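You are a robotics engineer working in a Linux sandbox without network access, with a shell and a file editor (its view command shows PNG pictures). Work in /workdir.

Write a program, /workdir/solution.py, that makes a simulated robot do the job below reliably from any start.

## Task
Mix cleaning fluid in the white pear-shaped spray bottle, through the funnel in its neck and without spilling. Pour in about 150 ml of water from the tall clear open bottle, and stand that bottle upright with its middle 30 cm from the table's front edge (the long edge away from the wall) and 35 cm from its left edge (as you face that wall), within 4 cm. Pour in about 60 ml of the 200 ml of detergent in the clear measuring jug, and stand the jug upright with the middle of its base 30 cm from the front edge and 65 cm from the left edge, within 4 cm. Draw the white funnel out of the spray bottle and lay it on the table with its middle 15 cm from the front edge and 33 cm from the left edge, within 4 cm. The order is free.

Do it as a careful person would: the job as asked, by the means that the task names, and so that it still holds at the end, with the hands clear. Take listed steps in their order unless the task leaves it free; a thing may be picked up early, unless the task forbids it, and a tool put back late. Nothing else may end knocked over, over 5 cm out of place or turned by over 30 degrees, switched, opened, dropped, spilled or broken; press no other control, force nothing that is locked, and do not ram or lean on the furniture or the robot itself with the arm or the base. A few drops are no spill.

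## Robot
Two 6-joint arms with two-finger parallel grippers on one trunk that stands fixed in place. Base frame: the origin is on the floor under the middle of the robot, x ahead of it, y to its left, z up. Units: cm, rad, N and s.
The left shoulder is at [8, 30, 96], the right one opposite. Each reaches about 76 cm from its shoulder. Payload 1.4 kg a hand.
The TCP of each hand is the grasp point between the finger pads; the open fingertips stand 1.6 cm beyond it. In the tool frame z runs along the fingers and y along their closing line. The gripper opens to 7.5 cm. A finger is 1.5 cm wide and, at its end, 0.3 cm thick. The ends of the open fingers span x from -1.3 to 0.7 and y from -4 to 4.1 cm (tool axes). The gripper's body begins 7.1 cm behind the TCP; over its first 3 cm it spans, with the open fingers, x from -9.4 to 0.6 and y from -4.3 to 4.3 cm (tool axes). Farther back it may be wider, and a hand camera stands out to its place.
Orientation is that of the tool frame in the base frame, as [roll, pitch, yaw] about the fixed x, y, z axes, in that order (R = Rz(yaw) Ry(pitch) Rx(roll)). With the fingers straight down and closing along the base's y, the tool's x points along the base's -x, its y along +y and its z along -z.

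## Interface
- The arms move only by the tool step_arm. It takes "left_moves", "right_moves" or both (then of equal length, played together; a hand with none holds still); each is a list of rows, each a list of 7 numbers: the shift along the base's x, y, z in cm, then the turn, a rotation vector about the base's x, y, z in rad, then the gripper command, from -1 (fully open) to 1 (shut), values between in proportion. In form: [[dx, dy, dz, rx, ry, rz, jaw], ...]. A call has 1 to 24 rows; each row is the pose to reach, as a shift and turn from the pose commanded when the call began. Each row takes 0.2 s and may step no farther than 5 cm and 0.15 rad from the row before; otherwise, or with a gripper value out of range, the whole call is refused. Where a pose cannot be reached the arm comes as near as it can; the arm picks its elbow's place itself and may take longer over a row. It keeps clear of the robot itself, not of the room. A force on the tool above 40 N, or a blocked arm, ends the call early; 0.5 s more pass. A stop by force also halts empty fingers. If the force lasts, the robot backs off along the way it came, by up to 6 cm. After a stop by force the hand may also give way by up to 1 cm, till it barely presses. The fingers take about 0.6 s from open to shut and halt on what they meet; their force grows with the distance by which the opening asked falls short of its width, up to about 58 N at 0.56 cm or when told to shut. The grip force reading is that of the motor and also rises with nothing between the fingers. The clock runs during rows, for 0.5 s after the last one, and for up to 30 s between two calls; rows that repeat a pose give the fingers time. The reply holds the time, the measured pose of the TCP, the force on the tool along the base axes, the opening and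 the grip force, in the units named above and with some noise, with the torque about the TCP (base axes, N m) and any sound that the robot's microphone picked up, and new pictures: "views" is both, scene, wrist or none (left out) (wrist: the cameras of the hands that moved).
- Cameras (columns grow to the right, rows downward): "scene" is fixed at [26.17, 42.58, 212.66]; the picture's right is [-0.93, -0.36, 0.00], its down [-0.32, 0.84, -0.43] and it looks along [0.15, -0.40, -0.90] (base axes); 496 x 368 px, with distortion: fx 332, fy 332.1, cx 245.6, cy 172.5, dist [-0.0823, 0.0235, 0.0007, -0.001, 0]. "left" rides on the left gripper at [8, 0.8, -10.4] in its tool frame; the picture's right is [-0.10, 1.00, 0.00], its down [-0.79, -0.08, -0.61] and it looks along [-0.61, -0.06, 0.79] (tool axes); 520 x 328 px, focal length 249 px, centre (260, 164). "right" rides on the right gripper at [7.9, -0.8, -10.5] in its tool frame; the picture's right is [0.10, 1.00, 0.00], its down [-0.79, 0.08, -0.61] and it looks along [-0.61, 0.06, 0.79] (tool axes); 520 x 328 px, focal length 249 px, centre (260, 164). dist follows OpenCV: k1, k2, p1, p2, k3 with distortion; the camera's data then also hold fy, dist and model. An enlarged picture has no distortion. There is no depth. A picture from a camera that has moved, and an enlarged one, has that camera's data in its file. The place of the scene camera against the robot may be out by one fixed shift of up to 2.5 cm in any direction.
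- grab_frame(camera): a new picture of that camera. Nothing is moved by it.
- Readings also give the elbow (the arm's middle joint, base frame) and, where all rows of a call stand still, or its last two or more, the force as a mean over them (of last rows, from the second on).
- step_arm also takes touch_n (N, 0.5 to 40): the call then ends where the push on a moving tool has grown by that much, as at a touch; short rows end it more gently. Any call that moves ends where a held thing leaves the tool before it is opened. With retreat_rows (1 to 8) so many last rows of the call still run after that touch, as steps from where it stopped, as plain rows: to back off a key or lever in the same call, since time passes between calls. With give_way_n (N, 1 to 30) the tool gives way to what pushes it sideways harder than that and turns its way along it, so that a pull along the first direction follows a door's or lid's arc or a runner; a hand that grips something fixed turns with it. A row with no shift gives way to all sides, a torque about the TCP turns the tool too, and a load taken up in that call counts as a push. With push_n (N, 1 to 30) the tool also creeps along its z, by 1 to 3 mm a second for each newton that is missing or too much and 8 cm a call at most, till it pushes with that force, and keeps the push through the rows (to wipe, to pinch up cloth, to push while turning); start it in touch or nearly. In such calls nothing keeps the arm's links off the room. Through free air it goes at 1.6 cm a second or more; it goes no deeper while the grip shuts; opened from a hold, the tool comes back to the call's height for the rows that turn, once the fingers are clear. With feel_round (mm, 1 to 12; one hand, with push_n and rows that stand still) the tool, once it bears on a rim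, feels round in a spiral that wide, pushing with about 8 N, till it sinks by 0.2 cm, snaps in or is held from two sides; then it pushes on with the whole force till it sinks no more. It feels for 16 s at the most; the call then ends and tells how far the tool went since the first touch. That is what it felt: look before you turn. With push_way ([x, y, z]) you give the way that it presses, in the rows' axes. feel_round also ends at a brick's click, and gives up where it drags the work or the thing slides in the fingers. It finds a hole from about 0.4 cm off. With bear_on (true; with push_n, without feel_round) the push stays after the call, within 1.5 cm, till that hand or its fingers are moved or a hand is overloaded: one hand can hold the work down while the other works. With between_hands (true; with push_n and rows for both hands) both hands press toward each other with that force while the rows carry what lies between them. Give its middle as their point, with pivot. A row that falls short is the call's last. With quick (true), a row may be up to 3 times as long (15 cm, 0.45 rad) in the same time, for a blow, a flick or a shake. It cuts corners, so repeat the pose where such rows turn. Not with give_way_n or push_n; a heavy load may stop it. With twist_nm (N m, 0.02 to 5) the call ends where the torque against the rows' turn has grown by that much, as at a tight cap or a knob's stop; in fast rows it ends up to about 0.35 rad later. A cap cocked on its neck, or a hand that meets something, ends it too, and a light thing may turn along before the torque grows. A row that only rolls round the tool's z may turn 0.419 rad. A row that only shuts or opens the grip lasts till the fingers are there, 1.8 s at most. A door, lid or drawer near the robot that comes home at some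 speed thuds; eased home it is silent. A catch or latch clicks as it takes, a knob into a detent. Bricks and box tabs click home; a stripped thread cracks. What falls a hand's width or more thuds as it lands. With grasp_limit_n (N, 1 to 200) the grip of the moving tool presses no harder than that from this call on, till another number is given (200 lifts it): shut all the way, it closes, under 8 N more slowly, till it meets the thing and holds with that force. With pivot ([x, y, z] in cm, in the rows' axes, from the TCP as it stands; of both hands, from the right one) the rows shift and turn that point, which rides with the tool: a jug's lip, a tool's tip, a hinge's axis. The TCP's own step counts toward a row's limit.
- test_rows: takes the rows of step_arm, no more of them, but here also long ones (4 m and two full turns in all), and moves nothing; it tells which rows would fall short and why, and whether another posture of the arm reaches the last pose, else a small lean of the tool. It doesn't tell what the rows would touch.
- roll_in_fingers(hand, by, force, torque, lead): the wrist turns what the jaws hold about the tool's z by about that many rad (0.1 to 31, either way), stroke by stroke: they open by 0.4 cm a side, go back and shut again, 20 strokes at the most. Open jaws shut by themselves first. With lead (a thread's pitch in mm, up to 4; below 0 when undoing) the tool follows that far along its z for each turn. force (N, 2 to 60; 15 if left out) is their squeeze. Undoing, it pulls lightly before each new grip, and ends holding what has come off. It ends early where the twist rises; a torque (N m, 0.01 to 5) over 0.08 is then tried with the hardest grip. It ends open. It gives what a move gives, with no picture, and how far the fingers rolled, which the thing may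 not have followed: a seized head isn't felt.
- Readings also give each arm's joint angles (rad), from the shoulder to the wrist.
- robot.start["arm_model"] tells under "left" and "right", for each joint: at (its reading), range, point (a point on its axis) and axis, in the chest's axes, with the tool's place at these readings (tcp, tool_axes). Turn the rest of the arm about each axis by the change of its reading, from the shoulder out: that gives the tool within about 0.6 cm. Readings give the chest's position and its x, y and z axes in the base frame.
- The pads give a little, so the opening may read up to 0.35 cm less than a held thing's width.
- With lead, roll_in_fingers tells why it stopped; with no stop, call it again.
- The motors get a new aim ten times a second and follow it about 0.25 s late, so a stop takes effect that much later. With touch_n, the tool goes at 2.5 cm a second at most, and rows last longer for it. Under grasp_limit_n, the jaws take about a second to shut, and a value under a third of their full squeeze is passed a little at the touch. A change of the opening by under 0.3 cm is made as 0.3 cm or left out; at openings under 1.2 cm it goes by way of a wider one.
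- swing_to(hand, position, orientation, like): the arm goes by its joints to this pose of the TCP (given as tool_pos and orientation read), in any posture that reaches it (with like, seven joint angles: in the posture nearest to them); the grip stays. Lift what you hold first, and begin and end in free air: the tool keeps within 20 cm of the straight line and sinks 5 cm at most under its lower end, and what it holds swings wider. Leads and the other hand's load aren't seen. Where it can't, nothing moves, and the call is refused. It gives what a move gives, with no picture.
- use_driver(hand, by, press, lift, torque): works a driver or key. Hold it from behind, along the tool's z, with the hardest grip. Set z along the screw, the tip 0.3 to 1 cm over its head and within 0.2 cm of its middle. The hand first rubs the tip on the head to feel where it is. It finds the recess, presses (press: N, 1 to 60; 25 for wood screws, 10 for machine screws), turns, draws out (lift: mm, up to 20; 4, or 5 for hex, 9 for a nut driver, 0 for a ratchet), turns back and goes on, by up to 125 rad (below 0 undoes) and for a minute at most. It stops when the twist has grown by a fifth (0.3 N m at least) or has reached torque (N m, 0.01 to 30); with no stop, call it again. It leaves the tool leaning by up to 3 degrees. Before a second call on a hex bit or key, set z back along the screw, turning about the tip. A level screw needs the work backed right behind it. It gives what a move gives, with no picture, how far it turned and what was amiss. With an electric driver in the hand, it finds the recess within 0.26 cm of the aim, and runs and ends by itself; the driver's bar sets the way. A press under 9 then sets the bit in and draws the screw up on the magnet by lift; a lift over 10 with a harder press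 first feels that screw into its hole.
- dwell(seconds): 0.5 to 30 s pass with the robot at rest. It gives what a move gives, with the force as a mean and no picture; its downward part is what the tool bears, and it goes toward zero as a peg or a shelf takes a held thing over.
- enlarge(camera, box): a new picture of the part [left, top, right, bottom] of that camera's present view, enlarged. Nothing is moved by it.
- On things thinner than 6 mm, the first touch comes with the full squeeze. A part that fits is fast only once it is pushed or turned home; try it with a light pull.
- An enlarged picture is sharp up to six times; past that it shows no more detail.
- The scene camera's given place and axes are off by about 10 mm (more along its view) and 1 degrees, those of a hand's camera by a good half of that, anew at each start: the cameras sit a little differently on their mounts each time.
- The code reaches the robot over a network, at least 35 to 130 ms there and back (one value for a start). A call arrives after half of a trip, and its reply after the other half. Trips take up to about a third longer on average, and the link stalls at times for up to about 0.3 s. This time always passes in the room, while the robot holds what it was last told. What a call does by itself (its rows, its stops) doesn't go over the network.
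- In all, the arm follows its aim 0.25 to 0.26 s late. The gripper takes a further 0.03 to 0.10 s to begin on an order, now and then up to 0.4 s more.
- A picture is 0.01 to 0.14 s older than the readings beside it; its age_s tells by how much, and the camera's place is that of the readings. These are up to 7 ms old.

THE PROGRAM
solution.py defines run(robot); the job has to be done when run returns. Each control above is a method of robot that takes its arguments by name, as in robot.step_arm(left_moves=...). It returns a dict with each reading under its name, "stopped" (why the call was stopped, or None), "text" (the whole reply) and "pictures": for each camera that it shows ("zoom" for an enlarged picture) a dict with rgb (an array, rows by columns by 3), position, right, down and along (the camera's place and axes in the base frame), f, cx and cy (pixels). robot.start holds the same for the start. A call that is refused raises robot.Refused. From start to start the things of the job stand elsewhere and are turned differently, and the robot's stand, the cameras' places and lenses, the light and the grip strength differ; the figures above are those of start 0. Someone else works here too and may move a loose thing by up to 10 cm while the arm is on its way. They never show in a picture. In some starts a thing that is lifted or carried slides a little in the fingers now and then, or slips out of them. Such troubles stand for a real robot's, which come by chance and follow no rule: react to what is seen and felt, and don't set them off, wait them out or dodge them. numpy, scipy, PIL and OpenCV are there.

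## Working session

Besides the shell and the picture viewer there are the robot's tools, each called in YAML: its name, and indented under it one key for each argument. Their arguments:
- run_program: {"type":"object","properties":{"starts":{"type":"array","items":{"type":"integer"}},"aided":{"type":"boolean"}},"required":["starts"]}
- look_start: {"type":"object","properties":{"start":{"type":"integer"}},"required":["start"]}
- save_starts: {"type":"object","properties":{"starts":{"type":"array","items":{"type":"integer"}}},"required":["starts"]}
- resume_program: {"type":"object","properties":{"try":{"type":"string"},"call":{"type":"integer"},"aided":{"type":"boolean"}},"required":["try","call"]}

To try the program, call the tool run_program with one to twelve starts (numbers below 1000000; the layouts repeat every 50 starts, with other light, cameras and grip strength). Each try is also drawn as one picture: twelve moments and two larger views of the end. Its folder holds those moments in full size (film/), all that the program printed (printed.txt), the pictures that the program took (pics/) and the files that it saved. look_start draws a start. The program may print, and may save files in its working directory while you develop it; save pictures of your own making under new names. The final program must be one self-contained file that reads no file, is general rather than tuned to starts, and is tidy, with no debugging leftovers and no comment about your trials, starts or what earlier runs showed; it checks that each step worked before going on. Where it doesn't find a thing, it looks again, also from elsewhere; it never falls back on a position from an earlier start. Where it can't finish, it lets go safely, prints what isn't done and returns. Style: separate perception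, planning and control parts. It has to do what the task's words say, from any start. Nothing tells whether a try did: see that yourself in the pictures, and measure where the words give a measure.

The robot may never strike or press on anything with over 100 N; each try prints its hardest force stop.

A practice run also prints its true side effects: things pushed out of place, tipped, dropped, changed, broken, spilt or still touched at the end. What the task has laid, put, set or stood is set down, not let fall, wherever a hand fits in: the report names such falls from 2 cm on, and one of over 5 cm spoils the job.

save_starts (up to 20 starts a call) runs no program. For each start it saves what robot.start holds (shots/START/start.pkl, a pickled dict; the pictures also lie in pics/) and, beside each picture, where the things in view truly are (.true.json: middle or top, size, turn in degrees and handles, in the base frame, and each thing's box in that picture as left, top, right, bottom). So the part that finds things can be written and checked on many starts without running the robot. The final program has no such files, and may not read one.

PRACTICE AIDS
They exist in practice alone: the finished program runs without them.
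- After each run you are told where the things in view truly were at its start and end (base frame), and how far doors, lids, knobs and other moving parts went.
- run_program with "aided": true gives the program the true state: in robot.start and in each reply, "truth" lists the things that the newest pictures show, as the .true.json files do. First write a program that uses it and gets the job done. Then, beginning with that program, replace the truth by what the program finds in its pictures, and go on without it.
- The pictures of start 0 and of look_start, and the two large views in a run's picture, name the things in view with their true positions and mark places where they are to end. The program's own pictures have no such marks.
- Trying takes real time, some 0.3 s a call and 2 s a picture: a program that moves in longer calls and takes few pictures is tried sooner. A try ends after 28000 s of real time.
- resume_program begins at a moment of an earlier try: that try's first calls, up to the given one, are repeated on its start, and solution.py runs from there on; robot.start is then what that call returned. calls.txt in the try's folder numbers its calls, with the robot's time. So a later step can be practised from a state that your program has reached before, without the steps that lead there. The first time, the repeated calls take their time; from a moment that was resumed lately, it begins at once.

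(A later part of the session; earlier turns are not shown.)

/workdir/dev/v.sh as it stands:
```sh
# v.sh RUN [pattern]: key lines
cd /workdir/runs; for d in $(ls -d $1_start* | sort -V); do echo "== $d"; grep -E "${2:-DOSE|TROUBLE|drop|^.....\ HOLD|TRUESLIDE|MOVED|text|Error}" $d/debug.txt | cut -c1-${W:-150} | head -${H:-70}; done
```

run_program:
  starts: [1,2,3,4,6,7,8,9]
  aided: true

```text
start 1: the program ran to its end; ended at 277 s after 313 calls; force stops 0; side effects: water bottle tipped; spilled 248 ml or g; water bottle was dropped, not set down; something was spilt; picture: runs/018_start1/film.png
truly, at the start (base frame, cm): water bottle middle [53.9, 24.0, 103.4], turned 62.0 degrees; spray bottle middle [55.0, -1.5, 100.2], turned 12.0 degrees; brown table top [74.5, -15.0, 92.0], turned -90.0 degrees; measuring jug middle [56.3, -32.2, 99.2], turned 80.0 degrees; funnel middle [54.1, -1.7, 109.4], turned 12.0 degrees; spray head middle [65.3, -42.0, 93.5], turned to -0.0 degrees (shut 0.0, open 360.0)
truly, at the end (base frame, cm): water bottle middle [-8.9, 51.8, 2.9], turned -59.0 degrees; spray bottle middle [55.0, -1.5, 100.2], turned 12.0 degrees; brown table top [74.5, -15.0, 92.0], turned -90.0 degrees; measuring jug middle [64.3, -18.8, 99.2], turned 116.0 degrees; funnel middle [54.1, -1.7, 109.4], turned 12.0 degrees; spray head middle [65.3, -42.0, 93.5], turned to -0.0 degrees (shut 0.0, open 360.0); spray head collar middle [68.1, -39.6, 93.8], turned 130.0 degrees; spray nozzle middle [67.7, -46.2, 93.0], turned to 90.0 degrees (shut 0.0, open 180.0); spray head trigger middle [69.6, -43.3, 93.4], turned to -0.0 degrees (shut 0.0, open 20.0)
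truly, parts that move: spray head turns from 0 (shut) to 360 (open) degrees: -0 at the start, -0 to -0 on the way, -0 at the end; spray nozzle turns from 0 (shut) to 180 (open) degrees: 90 at the start, 90 to 90 on the way, 90 at the end; dip tube turns from 0 (shut) to 60 (open) degrees: 0 at the start, 0 to 0 on the way, -0 at the end; spray head trigger turns from 0 (shut) to 20 (open) degrees: -0 at the start, -0 to -0 on the way, -0 at the end
Trying again, as the water bottle slid in the fingers.
Trying again, as the left hand does not see the water bottle.
Trying again, as the right arm stopped: out of reach.
Trying again, as the water bottle was not found.
Trying again, as the water bottle was not found.
Trying again, as the water bottle was not found.
Giving up, as the water bottle could not be dealt with.
Poured about 0 ml of water.
Poured about 56 ml of detergent.
Not done: pouring the water, putting the water bottle in its place, putting the funnel in its place.

start 2: the program ran to its end; ended at 505 s after 368 calls; force stops 0; side effects: none; picture: runs/018_start2/film.png
truly, at the start (base frame, cm): water bottle middle [57.8, 16.1, 103.4], turned 61.0 degrees; spray bottle middle [59.6, -2.3, 100.2], turned -82.0 degrees; brown table top [74.5, -15.0, 92.0], turned -90.0 degrees; measuring jug middle [51.4, -32.3, 99.2], turned 171.0 degrees; funnel middle [59.5, -1.4, 109.4], turned -81.0 degrees; spray head middle [65.3, -42.0, 93.5], turned to -0.0 degrees (shut 0.0, open 360.0); spray nozzle middle [67.7, -46.2, 93.0], turned to 90.0 degrees (shut 0.0, open 180.0)
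truly, at the end (base frame, cm): water bottle middle [64.5, 9.3, 103.4], turned 20.0 degrees; spray bottle middle [59.6, -2.3, 100.2], turned -82.0 degrees; brown table top [74.5, -15.0, 92.0], turned -90.0 degrees; measuring jug middle [64.6, -22.9, 99.2], turned -63.0 degrees; funnel middle [48.5, 9.6, 94.5], turned 56.0 degrees; spray head middle [65.3, -42.0, 93.5], turned to -0.0 degrees (shut 0.0, open 360.0); spray head collar middle [68.1, -39.6, 93.8], turned 130.0 degrees; spray nozzle middle [67.7, -46.2, 93.0], turned to 90.0 degrees (shut 0.0, open 180.0)
truly, parts that move: spray head turns from 0 (shut) to 360 (open) degrees: -0 at the start, -0 to -0 on the way, -0 at the end; spray nozzle turns from 0 (shut) to 180 (open) degrees: 90 at the start, 90 to 90 on the way, 90 at the end; dip tube turns from 0 (shut) to 60 (open) degrees: -0 at the start, -0.4 to -0 on the way, -0.4 at the end; spray head trigger turns from 0 (shut) to 20 (open) degrees: -0 at the start, -0 to -0 on the way, -0 at the end; dip tube turns from 0 (shut) to 60 (open) degrees: -0 at the start, -0 to -0 on the way, -0 at the end; dip tube turns from 0 (shut) to 60 (open) degrees: -0.4 at the start, -0.4 to -0.4 on the way, -0.4 at the end; dip tube turns from 0 (shut) to 60 (open) degrees: -0 at the start, -0 to -0 on the way, -0 at the end; dip tube turns from 0 (shut) to 60 (open) degrees: -0.6 at the start, -0.6 to -0.6 on the way, -0.6 at the end
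Trying again, as the level in the water bottle does not go with how far it was tipped.
Poured about 149 ml of water.
Poured about 80 ml of detergent.
All done.

start 3: the program ran to its end; ended at 468 s after 387 calls; force stops 0; side effects: none; picture: runs/018_start3/film.png
truly, at the start (base frame, cm): water bottle middle [58.5, 21.9, 103.4], turned -98.0 degrees; spray bottle middle [55.9, -1.1, 100.2], turned -8.0 degrees; brown table top [74.5, -15.0, 92.0], turned -90.0 degrees; measuring jug middle [53.3, -24.6, 99.2], turned 68.0 degrees; funnel middle [55.0, -1.0, 109.4], turned -8.0 degrees; spray head middle [65.3, -42.0, 93.5], turned to -0.0 degrees (shut 0.0, open 360.0)
truly, at the end (base frame, cm): water bottle middle [59.5, 21.4, 103.4], turned -106.0 degrees; spray bottle middle [55.9, -1.1, 100.2], turned -8.0 degrees; brown table top [74.5, -15.0, 92.0], turned -90.0 degrees; measuring jug middle [64.1, -19.4, 99.2], turned 114.0 degrees; funnel middle [55.0, -1.0, 109.4], turned -8.0 degrees; spray head middle [65.3, -42.0, 93.5], turned to -0.0 degrees (shut 0.0, open 360.0); spray head collar middle [68.1, -39.6, 93.8], turned 130.0 degrees
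truly, parts that move: spray head turns from 0 (shut) to 360 (open) degrees: -0 at the start, -0 to -0 on the way, -0 at the end; dip tube turns from 0 (shut) to 60 (open) degrees: -0 at the start, -0.4 to -0 on the way, -0.4 at the end; spray head trigger turns from 0 (shut) to 20 (open) degrees: -0 at the start, -0 to -0 on the way, -0 at the end; spray nozzle turns from 0 (shut) to 180 (open) degrees: 90 at the start, 90 to 90 on the way, 90 at the end
Trying again, as the level in the water bottle does not show.
Trying again, as the level in the water bottle does not show.
Trying again, as the level in the water bottle does not show.
Trying again, as the level in the water bottle does not show.
Trying again, as the level in the water bottle does not show.
Giving up, as the water bottle could not be dealt with.
Poured about 0 ml of water.
Poured about 62 ml of detergent.
Not done: pouring the water, putting the water bottle in its place, putting the funnel in its place.

start 4: the program ran to its end; ended at 447 s after 384 calls; force stops 0; side effects: none; picture: runs/018_start4/film.png
truly, at the start (base frame, cm): water bottle middle [55.0, 19.2, 103.4], turned -164.0 degrees; spray bottle middle [55.0, -1.9, 100.2], turned -1.0 degrees; brown table top [74.5, -15.0, 92.0], turned -90.0 degrees; measuring jug middle [52.8, -36.6, 99.2], turned 96.0 degrees; funnel middle [54.1, -1.9, 109.4], turned -1.0 degrees; spray head middle [65.3, -42.0, 93.5], turned to -0.0 degrees (shut 0.0, open 360.0)
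truly, at the end (base frame, cm): water bottle middle [56.4, 18.4, 103.4], turned -138.0 degrees; spray bottle middle [55.0, -1.9, 100.2], turned -1.0 degrees; brown table top [74.5, -15.0, 92.0], turned -90.0 degrees; measuring jug middle [63.9, -18.7, 99.2], turned 118.0 degrees; funnel middle [54.1, -1.9, 109.4], turned -1.0 degrees; spray head middle [65.3, -42.0, 93.5], turned to -0.0 degrees (shut 0.0, open 360.0); spray head collar middle [68.1, -39.6, 93.8], turned 130.0 degrees; spray nozzle middle [67.7, -46.2, 93.0], turned to 90.0 degrees (shut 0.0, open 180.0); spray head trigger middle [69.6, -43.3, 93.4], turned to -0.0 degrees (shut 0.0, open 20.0)
truly, parts that move: spray head turns from 0 (shut) to 360 (open) degrees: -0 at the start, -0 to -0 on the way, -0 at the end; spray nozzle turns from 0 (shut) to 180 (open) degrees: 90 at the start, 90 to 90 on the way, 90 at the end; dip tube turns from 0 (shut) to 60 (open) degrees: -0 at the start, -0 to -0 on the way, -0 at the end; spray head trigger turns from 0 (shut) to 20 (open) degrees: -0 at the start, -0 to -0 on the way, -0 at the end
Trying again, as the level in the water bottle does not show.
Trying again, as the level in the water bottle does not show.
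Trying again, as the right arm stopped: out of reach.
Trying again, as the level in the water bottle does not show.
Trying again, as the level in the water bottle does not show.
Trying again, as the level in the water bottle does not show.
Giving up, as the water bottle could not be dealt with.
Poured about 0 ml of water.
Poured about 57 ml of detergent.
Not done: pouring the water, putting the water bottle in its place, putting the funnel in its place.

start 6: the program ran to its end; ended at 488 s after 368 calls; force stops 0; side effects: none; picture: runs/018_start6/film.png
truly, at the start (base frame, cm): water bottle middle [54.6, 15.3, 103.4], turned -40.0 degrees; spray bottle middle [57.2, -12.5, 100.2], turned 179.0 degrees; brown table top [74.5, -25.0, 92.0], turned -90.0 degrees; measuring jug middle [48.8, -30.8, 99.2], turned -48.0 degrees; funnel middle [58.1, -12.5, 109.4], turned 180.0 degrees; spray head middle [65.3, -52.0, 93.5], turned to -0.0 degrees (shut 0.0, open 360.0)
truly, at the end (base frame, cm): water bottle middle [55.3, 16.2, 103.4], turned -41.0 degrees; spray bottle middle [57.2, -12.5, 100.2], turned 179.0 degrees; brown table top [74.5, -25.0, 92.0], turned -90.0 degrees; measuring jug middle [64.1, -32.6, 99.2], turned -87.0 degrees; funnel middle [58.1, -12.5, 109.4], turned 179.0 degrees; spray head middle [65.3, -52.0, 93.5], turned to -0.0 degrees (shut 0.0, open 360.0); spray head collar middle [68.1, -49.6, 93.8], turned 130.0 degrees
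truly, parts that move: spray head turns from 0 (shut) to 360 (open) degrees: -0 at the start, -0 to -0 on the way, -0 at the end; spray head trigger turns from 0 (shut) to 20 (open) degrees: -0 at the start, -0 to -0 on the way, -0 at the end; spray nozzle turns from 0 (shut) to 180 (open) degrees: 90 at the start, 90 to 90 on the way, 90 at the end; dip tube turns from 0 (shut) to 60 (open) degrees: -0 at the start, -0 to -0 on the way, -0 at the end; dip tube turns from 0 (shut) to 60 (open) degrees: -0.6 at the start, -0.6 to -0.6 on the way, -0.6 at the end
Trying again, as the level in the water bottle does not show.
Trying again, as the level in the water bottle does not show.
Trying again, as the level in the water bottle does not show.
Trying again, as the level in the water bottle does not show.
Trying again, as the left hand does not see the water bottle.
Giving up, as the water bottle could not be dealt with.
Poured about 0 ml of water.
Poured about 65 ml of detergent.
Not done: pouring the water, putting the water bottle in its place, putting the funnel in its place.

start 7: the program ran to its end; ended at 507 s after 406 calls; force stops 0; side effects: none; picture: runs/018_start7/film.png
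truly, at the start (base frame, cm): water bottle middle [54.2, 15.6, 103.4], turned -175.0 degrees; spray bottle middle [57.0, -3.7, 100.2], turned -98.0 degrees; brown table top [74.5, -15.0, 92.0], turned -90.0 degrees; measuring jug middle [52.6, -32.2, 99.2], turned 88.0 degrees; funnel middle [57.1, -2.8, 109.4], turned -98.0 degrees; spray head middle [65.3, -42.0, 93.5], turned to -0.0 degrees (shut 0.0, open 360.0)
truly, at the end (base frame, cm): water bottle middle [64.2, 9.6, 103.4], turned 170.0 degrees; spray bottle middle [57.6, -3.6, 100.2], turned -102.0 degrees; brown table top [74.5, -15.0, 92.0], turned -90.0 degrees; measuring jug middle [63.5, -19.5, 99.2], turned 134.0 degrees; funnel middle [49.2, 11.1, 94.2], turned -105.0 degrees; spray head middle [65.3, -42.0, 93.5], turned to -0.0 degrees (shut 0.0, open 360.0); spray head collar middle [68.1, -39.6, 93.8], turned 130.0 degrees
truly, parts that move: spray head turns from 0 (shut) to 360 (open) degrees: -0 at the start, -0 to -0 on the way, -0 at the end; spray head trigger turns from 0 (shut) to 20 (open) degrees: -0 at the start, -0 to -0 on the way, -0 at the end; spray nozzle turns from 0 (shut) to 180 (open) degrees: 90 at the start, 90 to 90 on the way, 90 at the end; dip tube turns from 0 (shut) to 60 (open) degrees: -0.4 at the start, -0.4 to -0.4 on the way, -0.4 at the end; dip tube turns from 0 (shut) to 60 (open) degrees: 0 at the start, 0 to 0 on the way, 0 at the end; dip tube turns from 0 (shut) to 60 (open) degrees: -0.6 at the start, -0.6 to -0.6 on the way, -0.6 at the end; dip tube turns from 0 (shut) to 60 (open) degrees: -0 at the start, -0 to -0 on the way, -0 at the end; dip tube turns from 0 (shut) to 60 (open) degrees: -0.6 at the start, -0.6 to -0.6 on the way,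 -0.6 at the end
Trying again, as the level in the water bottle does not show.
Trying again, as the level in the water bottle does not go with how far it was tipped.
Poured about 154 ml of water.
Poured about 59 ml of detergent.
All done.

start 8: the program ran to its end; ended at 1228 s after 868 calls; force stops 0; side effects: none; picture: runs/018_start8/film.png
truly, at the start (base frame, cm): water bottle middle [53.8, 10.2, 103.4], turned 98.0 degrees; spray bottle middle [55.0, -4.0, 100.2], turned -90.0 degrees; brown table top [74.5, -15.0, 92.0], turned -90.0 degrees; measuring jug middle [53.8, -31.5, 99.2], turned -172.0 degrees; funnel middle [55.0, -3.1, 109.4], turned -90.0 degrees; spray head middle [65.3, -42.0, 93.5], turned to -0.0 degrees (shut 0.0, open 360.0)
truly, at the end (base frame, cm): water bottle middle [66.0, 9.7, 103.4], turned 78.0 degrees; spray bottle middle [55.0, -4.0, 100.2], turned -90.0 degrees; brown table top [74.5, -15.0, 92.0], turned -90.0 degrees; measuring jug middle [65.0, -22.1, 99.2], turned -77.0 degrees; funnel middle [55.0, -3.0, 109.4], turned -90.0 degrees; spray head middle [65.3, -42.0, 93.5], turned to -0.0 degrees (shut 0.0, open 360.0); spray head collar middle [68.1, -39.6, 93.8], turned 130.0 degrees; spray nozzle middle [67.7, -46.2, 93.0], turned to 90.0 degrees (shut 0.0, open 180.0); spray head trigger middle [69.6, -43.3, 93.4], turned to -0.0 degrees (shut 0.0, open 20.0)
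truly, parts that move: spray head turns from 0 (shut) to 360 (open) degrees: -0 at the start, -0 to -0 on the way, -0 at the end; spray head trigger turns from 0 (shut) to 20 (open) degrees: -0 at the start, -0 to -0 on the way, -0 at the end; spray nozzle turns from 0 (shut) to 180 (open) degrees: 90 at the start, 90 to 90 on the way, 90 at the end; dip tube turns from 0 (shut) to 60 (open) degrees: -0.4 at the start, -0.4 to -0 on the way, -0 at the end; dip tube turns from 0 (shut) to 60 (open) degrees: -0.4 at the start, -0.4 to -0.4 on the way, -0.4 at the end; dip tube turns from 0 (shut) to 60 (open) degrees: -0 at the start, -0 to -0 on the way, -0 at the end; dip tube turns from 0 (shut) to 60 (open) degrees: -0 at the start, -0 to -0 on the way, -0 at the end; dip tube turns from 0 (shut) to 60 (open) degrees: -0.3 at the start, -0.3 to -0.3 on the way, -0.3 at the end
Trying again, as the level in the water bottle does not show.
Trying again, as the level in the water bottle does not go with how far it was tipped.
Trying again, as the level in the water bottle does not go with how far it was tipped.
Trying again, as the level in the water bottle does not go with how far it was tipped.
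Trying again, as the level in the water bottle does not go with how far it was tipped.
Giving up, as the water bottle could not be dealt with.
Poured about 126 ml of water.
Poured about 69 ml of detergent.
Not done: pouring the water, putting the water bottle in its place, putting the funnel in its place.

start 9: the program ran to its end; ended at 1342 s after 905 calls; force stops 0; side effects: none; picture: runs/018_start9/film.png
truly, at the start (base frame, cm): water bottle middle [52.7, 25.0, 103.4], turned 50.0 degrees; spray bottle middle [50.0, 1.0, 100.2], turned -90.0 degrees; brown table top [69.5, -10.0, 92.0], turned -90.0 degrees; measuring jug middle [38.2, -22.1, 99.2], turned 83.0 degrees; funnel middle [50.0, 1.9, 109.4], turned -90.0 degrees; spray head middle [60.3, -37.0, 93.5], turned to -0.0 degrees (shut 0.0, open 360.0); spray nozzle middle [62.7, -41.2, 93.0], turned to 90.0 degrees (shut 0.0, open 180.0); spray head collar middle [63.1, -34.6, 93.8], turned 130.0 degrees; spray head trigger middle [64.6, -38.3, 93.4], turned to -0.0 degrees (shut 0.0, open 20.0)
truly, at the end (base frame, cm): water bottle middle [49.8, 24.5, 103.4], turned 49.0 degrees; spray bottle middle [50.0, 1.0, 100.2], turned -90.0 degrees; brown table top [69.5, -10.0, 92.0], turned -90.0 degrees; measuring jug middle [59.1, -14.3, 99.2], turned 128.0 degrees; funnel middle [50.0, 2.0, 109.4], turned -90.0 degrees; spray head middle [60.3, -37.0, 93.5], turned to -0.0 degrees (shut 0.0, open 360.0); spray head collar middle [63.1, -34.6, 93.8], turned 130.0 degrees; spray nozzle middle [62.7, -41.2, 93.0], turned to 90.0 degrees (shut 0.0, open 180.0); spray head trigger middle [64.6, -38.3, 93.4], turned to -0.0 degrees (shut 0.0, open 20.0); dip tube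 middle [67.4, -31.2, 94.1], turned to -0.4 degrees (shut 0.0, open 60.0)
truly, parts that move: spray head turns from 0 (shut) to 360 (open) degrees: -0 at the start, -0 to -0 on the way, -0 at the end; spray nozzle turns from 0 (shut) to 180 (open) degrees: 90 at the start, 90 to 90 on the way, 90 at the end; spray head trigger turns from 0 (shut) to 20 (open) degrees: -0 at the start, -0 to -0 on the way, -0 at the end; dip tube turns from 0 (shut) to 60 (open) degrees: -0.4 at the start, -0.4 to -0.4 on the way, -0.4 at the end; dip tube turns from 0 (shut) to 60 (open) degrees: -0.4 at the start, -0.4 to -0.4 on the way, -0.4 at the end; dip tube turns from 0 (shut) to 60 (open) degrees: -0.6 at the start, -0.6 to -0.6 on the way, -0.6 at the end; dip tube turns from 0 (shut) to 60 (open) degrees: -0 at the start, -0 to -0 on the way, -0 at the end; dip tube turns from 0 (shut) to 60 (open) degrees: -0.6 at the start, -0.6 to -0.6 on the way, -0.6 at the end
Trying again, as the level in the water bottle does not go with how far it was tipped.
Trying again, as the level in the water bottle does not go with how far it was tipped.
Trying again, as the level in the water bottle does not go with how far it was tipped.
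Trying again, as the level in the water bottle does not go with how far it was tipped.
Trying again, as the level in the water bottle does not go with how far it was tipped.
Giving up, as the water bottle could not be dealt with.
Poured about 118 ml of water.
Poured about 70 ml of detergent.
Not done: pouring the water, putting the water bottle in its place, putting the funnel in its place.
```

```bash
cd /workdir; H=40 W=125 bash dev/v.sh 018
```

```text
== 018_start1
 29.4   TRUESLIDE W [ 5.   0.2 -0.3] 5.62 5.58 tilt 2.7/1 err [ 0.7 -0.3  4.9]
 31.1 drop 4.8 foot believed 96.9 true [92.0, 115.0] #3
 31.1 HOLD [-0.   0.3  4.8] [0. 0. 0.] tilt 3.3/1 err [ 0.6 -0.5  0. ]
 31.1 TROUBLE the water bottle slid in the fingers
 33.3   text: ['stopped in row 5 (left hand): the held thing left the tool; the commanded pose is now the measured one']
 35.4 TROUBLE the water bottle slipped out of the left hand
 44.2   text: ['heard: thud']
 44.2 TROUBLE the left hand does not see the measuring jug
 61.2 TROUBLE the left hand does not see the water bottle
 85.2 drop 0.0 foot believed 95.4 true [94.7, 110.1] #24
103.7 DOSE fill 202.5 c0.84
123.2 DOSE aimed 69.5 tilt 69.3/68 err [ 0.1 -0.6  0.1] left 190.5 c0.84 poured 12.0 lag 0.0
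142.7 DOSE aimed 71.2 tilt 71.1/70 err [ 0.  -0.6  0. ] left 173.1 c0.86 poured 29.5 lag 0.8
161.2 DOSE aimed 72.3 tilt 71.9/71 err [ 0.1 -0.6  0.1] left 162.8 c0.85 poured 39.7 lag 0.9
179.5 DOSE aimed 72.7 tilt 72.7/72 err [ 0.1 -0.6  0. ] left 146.2 c0.86 poured 56.3 lag 0.7
209.3   text: ["right hand out of reach, approached as far as the arm can: row 1 (row 1: the arm can't take that pose from th
211.4 TROUBLE the right arm stopped: out of reach
215.4   scene: J q0.86 [ 30.95 -64.56] yaw -65 MOVED [1.  0.4 0. ] [ 0.  0. -5.] #49
236.3 TROUBLE the water bottle was not found
256.4 TROUBLE the water bottle was not found
276.5 TROUBLE the water bottle was not found
276.5 TROUBLE the water bottle could not be dealt with
== 018_start2
 28.0 drop 0.1 foot believed 95.4 true [95.2, 118.1] #3
 53.6 DOSE fill 180.6 c0.56
 89.4 DOSE aimed 84.8 tilt 84.8/86 err [ 0.6  1.  -0.1] left 62.8 c0.84 poured 117.8 lag -3.6
123.2 DOSE aimed 86.6 tilt 86.3/88 err [ 0.7  1.  -0.1] left 63.2 c0.85 poured 117.4 lag -2.1
157.2 DOSE aimed 88.1 tilt 88.3/90 err [ 0.6  0.9 -0.2] left 62.7 c0.84 poured 117.9 lag -0.0
191.8 DOSE aimed 90.1 tilt 90.2/91 err [ 1.   0.7 -0.3] left 62.0 c0.84 poured 118.6 lag 1.8
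226.9 DOSE aimed 92.0 tilt 92.3/93 err [ 1.   0.6 -0.3] left 61.6 c0.84 poured 119.0 lag 3.9
262.1 TROUBLE the level in the water bottle does not go with how far it was tipped
302.5 drop 0.1 foot believed 95.1 true [95.0, 117.9] #35
338.1 drop -0.2 foot believed 95.7 true [95.2, 110.4] #39
352.4   scene: J q0.91 [ 18.44 -76.26] yaw 62 MOVED [-0.6  0.5  0. ] [0.  0.  2.7] #40
368.9 drop -0.3 foot believed 94.6 true [94.0, 109.5] #43
380.7 DOSE fill 197.1 c0.96
398.3 DOSE aimed 69.8 tilt 69.8/71 err [-0.8  0.6 -0. ] left 172.0 c0.97 poured 25.2 lag -0.6
416.0 DOSE aimed 71.2 tilt 71.5/72 err [-0.8  0.7 -0.1] left 148.8 c0.97 poured 48.4 lag -0.4
434.7 DOSE aimed 72.1 tilt 72.4/73 err [-0.8  0.7 -0.1] left 116.7 c0.97 poured 80.5 lag -1.5
458.7   scene: J q0.92 [ 29.93 -66.05] yaw 117 MOVED [-0.1 -1.1  0. ] [ 0.   0.  17.2] #53
504.1   scene: F q0.86 [ 14.74 -33.69] yaw 136 MOVED [-0.1 -1.7  0. ] [ 45.  -16.3 -40.6] #59
== 018_start3
 30.3 drop 0.3 foot believed 95.4 true [95.0, 118.0] #3
 41.8   TRUESLIDE W [-0.8 -1.1  0. ] 5.61 5.61 tilt 44.1/46 err [ 0.1 -0.1 -0.1]
 49.2 TROUBLE the level in the water bottle does not show
 52.5 TROUBLE the level in the water bottle does not show
 55.8 TROUBLE the level in the water bottle does not show
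 55.8 TROUBLE the level in the water bottle does not show
 96.3 drop 0.5 foot believed 95.4 true [95.1, 118.1] #9
107.7   TRUESLIDE W [-0.6 -1.1  0.1] 5.61 5.61 tilt 43.7/46 err [-0.2  0.  -0.2]
115.1 TROUBLE the level in the water bottle does not show
118.5 TROUBLE the level in the water bottle does not show
121.7 TROUBLE the level in the water bottle does not show
121.7 TROUBLE the level in the water bottle does not show
147.3   scene: W q0.57 [ 24.95 -23.02] yaw -100 MOVED [ 0.5 -0.4  0. ] [0. 0. 0.] #12
163.5 drop -0.0 foot believed 95.1 true [94.6, 109.9] #16
182.7 DOSE fill 204.0 c0.97
200.4 DOSE aimed 69.4 tilt 69.6/69 err [ 0.1 -0.2 -0.2] left 181.7 c0.96 poured 22.3 lag -0.2
218.5 DOSE aimed 71.2 tilt 71.6/71 err [ 0.1 -0.1 -0.2] left 156.5 c0.96 poured 47.5 lag 0.3
237.3 DOSE aimed 72.3 tilt 72.4/72 err [ 0.1 -0.1 -0.3] left 142.0 c0.95 poured 62.0 lag 0.1
269.4   scene: J q0.84 [ 30.65 -65.13] yaw -66 MOVED [ 0.7 -0.1 -0. ] [ 0.   0.  -6.9] #25
287.9 drop 0.4 foot believed 95.6 true [95.3, 118.3] #29
299.3   TRUESLIDE W [-0.4 -1.2  0.2] 5.61 5.61 tilt 44.5/47 err [ 0.1 -0.3  0.2]
306.8 TROUBLE the level in the water bottle does not show
310.1 TROUBLE the level in the water bottle does not show
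313.4 TROUBLE the level in the water bottle does not show
313.4 TROUBLE the level in the water bottle does not show
355.0 drop 0.4 foot believed 95.6 true [95.3, 118.3] #35
366.5   TRUESLIDE W [-0.6 -1.1  0.1] 5.61 5.61 tilt 44.2/46 err [ 0.  -0.3 -0.1]
373.8 TROUBLE the level in the water bottle does not show
377.1 TROUBLE the level in the water bottle does not show
380.3 TROUBLE the level in the water bottle does not show
380.3 TROUBLE the level in the water bottle does not show
420.4 drop 0.3 foot believed 95.3 true [94.9, 117.9] #41
431.7   TRUESLIDE W [-0.5 -1.2  0.2] 5.58 5.58 tilt 44.1/46 err [ 0.1 -0.6  0.1]
439.0 TROUBLE the level in the water bottle does not show
442.3 TROUBLE the level in the water bottle does not show
445.6 TROUBLE the level in the water bottle does not show
445.6 TROUBLE the level in the water bottle does not show
467.5 TROUBLE the water bottle could not be dealt with
== 018_start4
 29.1 drop 0.5 foot believed 95.2 true [95.0, 117.9] #4
 47.3 TROUBLE the level in the water bottle does not show
 50.6 TROUBLE the level in the water bottle does not show
 53.9 TROUBLE the level in the water bottle does not show
 53.9 TROUBLE the level in the water bottle does not show
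 74.4   scene: W q0.62 [ 21.61 -26.05] yaw -100 MOVED [ 0.7 -0.3  0. ] [0. 0. 0.] #7
 92.5 drop 0.1 foot believed 94.9 true [94.6, 117.7] #12
110.7 TROUBLE the level in the water bottle does not show
114.0 TROUBLE the level in the water bottle does not show
117.3 TROUBLE the level in the water bottle does not show
117.3 TROUBLE the level in the water bottle does not show
131.9 HOLD [0.  0.1 1.4] [0. 0. 0.] tilt 2.6/6 err [ 0.9 -0.3 -0.5]
154.5 drop -0.1 foot believed 94.8 true [94.1, 109.5] #18
172.5 DOSE fill 197.2 c0.77
190.3 DOSE aimed 69.8 tilt 69.7/70 err [-0.1 -0.3 -0.3] left 181.5 c0.95 poured 15.6 lag -0.1
208.1 DOSE aimed 71.5 tilt 71.2/71 err [-0.  -0.3 -0.3] left 150.4 c0.95 poured 46.7 lag -0.6
226.6 DOSE aimed 71.9 tilt 72.0/72 err [-0.  -0.4 -0.3] left 140.0 c0.95 poured 57.2 lag -0.4
253.1   text: ["right hand out of reach, approached as far as the arm can: row 1 (row 1: the arm can't take that pose from th
255.2 TROUBLE the right arm stopped: out of reach
258.9   scene: J q0.92 [ 30.55 -64.83] yaw -61 MOVED [0.7 0.2 0. ] [  0.    0.  -11.7] #27
277.0 drop -0.0 foot believed 94.9 true [94.6, 117.7] #32
295.2 TROUBLE the level in the water bottle does not show
298.5 TROUBLE the level in the water bottle does not show
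301.8 TROUBLE the level in the water bottle does not show
301.8 TROUBLE the level in the water bottle does not show
339.7 drop 0.1 foot believed 95.4 true [95.1, 118.2] #38
357.4 TROUBLE the level in the water bottle does not show
360.8 TROUBLE the level in the water bottle does not show
364.0 TROUBLE the level in the water bottle does not show
364.0 TROUBLE the level in the water bottle does not show
401.4 drop -0.2 foot believed 95.3 true [94.8, 117.9] #44
419.3 TROUBLE the level in the water bottle does not show
422.6 TROUBLE the level in the water bottle does not show
425.9 TROUBLE the level in the water bottle does not show
425.9 TROUBLE the level in the water bottle does not show
446.6 TROUBLE the water bottle could not be dealt with
== 018_start6
 33.6 drop 0.2 foot believed 95.3 true [94.9, 117.9] #3
 52.6 TROUBLE the level in the water bottle does not show
 55.9 TROUBLE the level in the water bottle does not show
 59.2 TROUBLE the level in the water bottle does not show
 59.2 TROUBLE the level in the water bottle does not show
101.1 drop 0.9 foot believed 95.6 true [95.2, 118.2] #8
120.6 TROUBLE the level in the water bottle does not show
124.0 TROUBLE the level in the water bottle does not show
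127.3 TROUBLE the level in the water bottle does not show
127.3 TROUBLE the level in the water bottle does not show
165.6 drop 0.1 foot believed 95.7 true [95.2, 110.4] #13
177.5 DOSE fill 216.2 c0.97
195.8 DOSE aimed 68.7 tilt 68.6/71 err [ 0.  -0.3 -0.3] left 179.3 c0.96 poured 37.0 lag -1.4
213.4 DOSE aimed 69.5 tilt 69.4/71 err [ 0.  -0.4 -0.2] left 161.8 c0.96 poured 54.4 lag -1.6
232.1 DOSE aimed 69.7 tilt 69.8/72 err [ 0.1 -0.4 -0.2] left 150.8 c0.96 poured 65.5 lag -1.9
255.8   scene: J q0.87 [ 30.   -65.76] yaw 92 MOVED [-0.  -0.8  0. ] [0.  0.  2.6] #22
277.5 drop 0.9 foot believed 95.0 true [94.6, 117.6] #26
302.1 TROUBLE the level in the water bottle does not show
305.5 TROUBLE the level in the water bottle does not show
308.8 TROUBLE the level in the water bottle does not show
308.8 TROUBLE the level in the water bottle does not show
358.0 drop 1.0 foot believed 95.8 true [95.3, 118.3] #31
382.9 TROUBLE the level in the water bottle does not show
386.2 TROUBLE the level in the water bottle does not show
389.5 TROUBLE the level in the water bottle does not show
389.5 TROUBLE the level in the water bottle does not show
418.3   scene: W q0.55 [ 21.03 -18.48] yaw 130 MOVED [0.2 0.6 0. ] [0. 0. 0.] #34
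439.8 drop 0.7 foot believed 95.4 true [94.9, 117.9] #38
456.7 TROUBLE the left hand does not see the water bottle
488.4 TROUBLE the water bottle could not be dealt with
== 018_start7
 29.9 drop 0.3 foot believed 95.1 true [94.8, 117.8] #4
 44.2   TRUESLIDE W [-1.5  0.9 -0. ] 5.62 5.62 tilt 44.5/42 err [-0.1 -0.2  0.5]
 48.9   TRUESLIDE W [ 1.5 -0.8  0.1] 5.62 5.62 tilt 1.1/3 err [ 0.2 -1.   0. ]
 51.6 TROUBLE the level in the water bottle does not show
 54.9 TROUBLE the level in the water bottle does not show
 58.2 TROUBLE the level in the water bottle does not show
 58.2 TROUBLE the level in the water bottle does not show
102.1 drop 0.4 foot believed 95.3 true [95.0, 118.0] #10
116.3   TRUESLIDE W [-1.4  1.   0. ] 5.58 5.58 tilt 44.3/42 err [-0.3  0.1  0.4]
121.0   TRUESLIDE W [ 1.4 -0.9 -0. ] 5.58 5.58 tilt 0.9/4 err [0.7 0.3 0.7]
127.3   TRUESLIDE W [-1.5  0.8 -0.1] 5.58 5.58 tilt 44.4/43 err [1.  0.7 0.4]
127.3 DOSE fill 187.0 c0.57
132.3   TRUESLIDE W [-1.4  0.1  0.1] 5.58 5.58 tilt 76.0/75 err [0.8 0.8 0.3]
147.8   TRUESLIDE W [1.5 0.5 0. ] 5.57 5.57 tilt 46.1/45 err [0.7 0.4 0.6]
152.1   TRUESLIDE W [ 1.7 -1.3  0.1] 5.57 5.57 tilt 2.2/5 err [0.6 0.4 0.7]
160.0   TRUESLIDE W [-1.8  1.   0.1] 5.57 5.57 tilt 44.5/43 err [0.9 0.6 0.5]
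160.0 DOSE aimed 84.5 tilt 84.3/83 err [0.7 0.9 0.2] left 80.1 c0.86 poured 106.9 lag -3.1
165.2   TRUESLIDE W [-1.5 -0.1  0. ] 5.57 5.57 tilt 78.3/77 err [0.8 0.8 0.3]
180.2   TRUESLIDE W [1.7 0.4 0. ] 5.57 5.57 tilt 46.3/45 err [0.7 0.5 0.5]
184.8   TRUESLIDE W [ 1.7 -1.2  0. ] 5.57 5.57 tilt 2.9/6 err [0.7 0.3 0.6]
192.6   TRUESLIDE W [-1.7  0.9  0.1] 5.57 5.57 tilt 44.3/43 err [1.  0.7 0.4]
192.6 DOSE aimed 86.5 tilt 86.7/86 err [0.6 0.9 0.3] left 78.9 c0.86 poured 108.1 lag -0.8
197.8   TRUESLIDE W [-1.6 -0.   0. ] 5.57 5.57 tilt 81.0/80 err [0.7 0.9 0.2]
213.1   TRUESLIDE W [1.8 0.5 0. ] 5.55 5.55 tilt 45.9/45 err [0.7 0.5 0.5]
217.6   TRUESLIDE W [ 1.6 -1.1  0. ] 5.55 5.55 tilt 1.9/5 err [0.6 0.3 0.6]
225.3   TRUESLIDE W [-1.7  1.   0.1] 5.55 5.55 tilt 44.6/43 err [0.9 0.7 0.4]
225.3 DOSE aimed 88.9 tilt 89.5/89 err [0.6 0.9 0.2] left 77.6 c0.86 poured 109.4 lag 2.0
230.7   TRUESLIDE W [-1.7 -0.1  0. ] 5.55 5.55 tilt 83.9/83 err [0.6 0.9 0.2]
246.2   TRUESLIDE W [1.9 0.5 0. ] 5.55 5.55 tilt 46.3/45 err [0.8 0.5 0.4]
250.6   TRUESLIDE W [ 1.6 -1.1  0.1] 5.55 5.55 tilt 1.0/4 err [0.6 0.4 0.6]
258.3   TRUESLIDE W [-1.8  0.8  0.2] 5.55 5.55 tilt 44.5/43 err [0.9 0.7 0.3]
258.3 DOSE aimed 91.6 tilt 91.7/91 err [0.6 0.9 0.2] left 76.2 c0.86 poured 110.8 lag 4.1
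263.8   TRUESLIDE W [-1.8  0.   0. ] 5.55 5.55 tilt 86.1/85 err [0.6 0.9 0.3]
279.5   TRUESLIDE W [ 1.9  0.6 -0. ] 5.54 5.54 tilt 46.2/45 err [0.7 0.5 0.4]
283.9   TRUESLIDE W [ 1.8 -1.   0.1] 5.54 5.54 tilt 0.4/4 err [0.6 0.4 0.6]
291.8   TRUESLIDE W [-1.7  0.8  0.2] 5.54 5.54 tilt 44.5/43 err [0.9 0.8 0.4]
291.8 TROUBLE the level in the water bottle does not go with how far it was tipped
295.9   TRUESLIDE W [ 1.4 -0.8  0. ] 5.54 5.54 tilt 0.5/4 err [0.6 0.4 0.6]
320.5   scene: W q0.60 [ 20.95 -29.3 ] yaw 70 MOVED [ 0.6 -0.3  0. ] [0. 0. 0.] #35
335.8 drop -0.1 foot believed 94.8 true [94.1, 109.8] #39
== 018_start8
 29.2 drop 0.5 foot believed 95.1 true [94.8, 117.8] #3
 47.9 TROUBLE the level in the water bottle does not show
 51.1 TROUBLE the level in the water bottle does not show
 54.4 TROUBLE the level in the water bottle does not show
 54.4 TROUBLE the level in the water bottle does not show
 96.1 drop 0.4 foot believed 95.2 true [94.9, 117.9] #9
118.6 DOSE fill 177.9 c0.56
153.0 DOSE aimed 85.0 tilt 85.0/88 err [-0.8  0.7 -1.1] left 74.2 c0.84 poured 103.7 lag -2.7
185.4 DOSE aimed 86.8 tilt 86.7/90 err [-0.7  0.6 -1.1] left 74.4 c0.84 poured 103.5 lag -1.0
218.4 DOSE aimed 88.5 tilt 89.0/92 err [-0.8  0.6 -1.2] left 73.6 c0.83 poured 104.3 lag 1.2
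251.9 DOSE aimed 90.7 tilt 91.5/94 err [-0.8  0.6 -1.1] left 73.1 c0.83 poured 104.7 lag 3.7
285.4 TROUBLE the level in the water bottle does not go with how far it was tipped
296.9   scene: S q0.86 [ 21.02 -48.71] yaw 90 MOVED [1.3 1.4 0. ] [0. 0. 0.] #34
296.9 TROUBLE the spray bottle with the funnel has moved
316.4   scene: W q0.50 [ 30.82 -35.02] yaw -120 MOVED [ 0.8 -0.  -0. ] [0. 0. 0.] #35
328.7 drop 0.3 foot believed 95.8 true [94.7, 110.8] #39
342.1   scene: J q0.75 [ 23.81 -74.71] yaw 74 MOVED [1.3 1.2 0. ] [0.  0.  2.5] #40
356.7 drop -0.3 foot believed 94.7 true [94.1, 109.5] #43
368.8 DOSE fill 201.2 c0.98
386.4 DOSE aimed 69.6 tilt 69.8/71 err [ 0.2  0.2 -0.3] left 170.1 c0.97 poured 31.1 lag -0.7
404.2 DOSE aimed 70.9 tilt 71.2/72 err [ 0.2  0.2 -0.2] left 131.9 c0.97 poured 69.3 lag -1.7
408.7   TRUESLIDE J [ 0.5 -1.1  0.3] 0.96 0.96 tilt 0.2/3 err [ 0.6  0.5 -0.1]
429.0   scene: J q0.80 [ 30.69 -65.31] yaw 103 MOVED [ 0.7 -0.3  0. ] [0.  0.  3.4] #50
446.8 drop 0.2 foot believed 95.0 true [94.8, 117.8] #54
474.1 DOSE fill 69.7 c0.94
506.6 DOSE aimed 88.4 tilt 88.4/90 err [-0.6  0.8 -0.6] left 69.5 c0.94 poured 108.4 lag 0.4
539.6 DOSE aimed 89.4 tilt 89.2/91 err [-0.6  0.7 -0.6] left 69.5 c0.94 poured 108.4 lag 1.2
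573.1 DOSE aimed 90.2 tilt 90.4/92 err [-0.7  0.8 -0.7] left 69.6 c0.94 poured 108.3 lag 2.5
606.8 DOSE aimed 91.4 tilt 91.8/94 err [-0.7  0.7 -0.7] left 69.8 c0.94 poured 108.1 lag 3.9
640.9 DOSE aimed 92.8 tilt 92.6/95 err [-0.7  0.8 -0.6] left 69.6 c0.94 poured 108.3 lag 4.7
674.6 TROUBLE the level in the water bottle does not go with how far it was tipped
687.5   scene: S q0.79 [ 20.97 -48.73] yaw -68 MOVED [ 0.7  0.2 -0. ] [  -0.    -0.  -158.4] #83
713.9 drop 0.5 foot believed 94.8 true [94.6, 117.6] #86
736.8 DOSE fill 72.3 c0.93
770.4 DOSE aimed 88.3 tilt 88.2/90 err [-0.   0.3 -0.5] left 72.1 c0.93 poured 105.8 lag 0.4
804.2 DOSE aimed 89.3 tilt 89.4/92 err [-0.1  0.3 -0.4] left 72.2 c0.93 poured 105.7 lag 1.6
838.7 DOSE aimed 90.5 tilt 89.9/92 err [-0.1  0.3 -0.5] left 72.3 c0.93 poured 105.6 lag 2.1
872.3 DOSE aimed 90.9 tilt 91.0/93 err [-0.1  0.2 -0.5] left 72.3 c0.93 poured 105.6 lag 3.2
906.5 DOSE aimed 92.0 tilt 92.2/95 err [-0.1  0.3 -0.5] left 72.4 c0.93 poured 105.5 lag 4.4
940.3 TROUBLE the level in the water bottle does not go with how far it was tipped
== 018_start9
 30.9 drop 0.3 foot believed 95.4 true [95.2, 118.2] #3
 50.8 TROUBLE the level in the water bottle does not show
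 58.3 DOSE fill 176.7 c0.55
 92.4 DOSE aimed 85.0 tilt 85.2/85 err [0.2 0.3 0.2] left 80.4 c0.80 poured 96.2 lag -2.1
125.9 DOSE aimed 87.3 tilt 87.5/86 err [0.7 0.3 0.2] left 80.6 c0.81 poured 96.1 lag 0.2
147.3 HOLD [-0.   1.3  0.3] [0. 0. 0.] tilt 46.4/45 err [0.2 0.3 0.4]
160.3 DOSE aimed 89.6 tilt 89.5/88 err [1.1 0.3 0.1] left 88.2 c0.86 poured 88.5 lag 2.5
194.6 DOSE aimed 91.8 tilt 91.6/91 err [0.7 0.5 0.2] left 87.1 c0.86 poured 89.5 lag 4.5
216.4 HOLD [-0.   1.3  0.2] [0. 0. 0.] tilt 47.1/47 err [-0.1  0.4  0.3]
229.3 TROUBLE the level in the water bottle does not go with how far it was tipped
269.6 drop 0.4 foot believed 95.0 true [94.9, 117.9] #32
294.3 DOSE fill 80.0 c0.90
328.5 DOSE aimed 88.1 tilt 88.5/89 err [0.2 0.1 0.1] left 80.0 c0.89 poured 96.7 lag 1.1
363.1 DOSE aimed 89.7 tilt 89.9/90 err [0.2 0.1 0.1] left 79.8 c0.89 poured 96.9 lag 2.5
397.9 DOSE aimed 91.1 tilt 91.3/91 err [ 0.8  0.3 -0.1] left 79.5 c0.89 poured 97.1 lag 3.9
432.0 TROUBLE the level in the water bottle does not go with how far it was tipped
459.0   scene: W q0.54 [ 22.79 -24.9 ] yaw -100 MOVED [-0.9 -0.4  0. ] [0. 0. 0.] #53
471.2 drop -0.1 foot believed 94.7 true [94.3, 109.5] #56
486.3 DOSE fill 198.9 c0.77
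504.9 DOSE aimed 69.7 tilt 70.2/70 err [ 0.4 -0.5  0.1] left 163.2 c0.96 poured 35.7 lag -0.7
524.2 DOSE aimed 71.2 tilt 71.5/71 err [ 0.6 -0.6  0.2] left 151.6 c0.97 poured 47.3 lag -0.2
543.7 DOSE aimed 72.2 tilt 72.6/72 err [ 0.6 -0.6  0.2] left 128.4 c0.97 poured 70.5 lag -0.6
568.6 HOLD [-0.   0.1  1.4] [0. 0. 0.] tilt 3.5/3 err [-0.7 -0.2 -0.3]
576.4   scene: J q0.79 [ 30.92 -64.82] yaw -53 MOVED [1.  0.2 0. ] [  0.    0.  -13.2] #65
591.6 drop 0.4 foot believed 95.2 true [95.1, 118.1] #69
616.1 DOSE fill 79.5 c0.90
649.7 DOSE aimed 88.1 tilt 88.7/90 err [0.3 0.1 0.2] left 79.7 c0.90 poured 97.0 lag 1.3
684.6 DOSE aimed 89.9 tilt 90.2/91 err [0.3 0.2 0.2] left 79.5 c0.90 poured 97.1 lag 2.8
719.5 DOSE aimed 91.4 tilt 91.0/92 err [0.6 0.3 0.1] left 79.4 c0.90 poured 97.3 lag 3.5
753.6 DOSE aimed 92.1 tilt 92.4/93 err [0.7 0.3 0.1] left 79.4 c0.90 poured 97.2 lag 4.9
788.8 TROUBLE the level in the water bottle does not go with how far it was tipped
829.8 drop -0.1 foot believed 95.2 true [95.1, 118.1] #98
854.4 DOSE fill 80.4 c0.92
887.7 DOSE aimed 88.1 tilt 88.2/89 err [ 0.6  0.2 -0.1] left 80.0 c0.92 poured 96.7 lag 0.8
922.3 DOSE aimed 89.4 tilt 89.4/90 err [ 0.6  0.2 -0. ] left 80.2 c0.92 poured 96.5 lag 2.0
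957.3 DOSE aimed 90.6 tilt 89.8/90 err [ 1.   0.4 -0.1] left 79.9 c0.92 poured 96.8 lag 2.4
978.8 HOLD [0.  0.1 0.8] [0. 0. 0.] tilt 46.5/47 err [ 0.8  1.  -0.4]
991.8 HOLD [ 0.   0.8 -0.8] [0. 0. 0.] tilt 44.1/45 err [0.3 0.1 0.1]
1004.6 DOSE aimed 91.0 tilt 91.0/92 err [ 1.   0.4 -0.1] left 82.4 c0.94 poured 94.2 lag 3.7
1039.4 DOSE aimed 92.2 tilt 92.1/93 err [0.5 0.2 0.1] left 82.2 c0.94 poured 94.4 lag 4.8grep: warning: stray \ before white space
grep: warning: stray \ before white space
grep: warning: stray \ before white space
grep: warning: stray \ before white space
grep: warning: stray \ before white space
grep: warning: stray \ before white space
grep: warning: stray \ before white space
grep: warning: stray \ before white space
```

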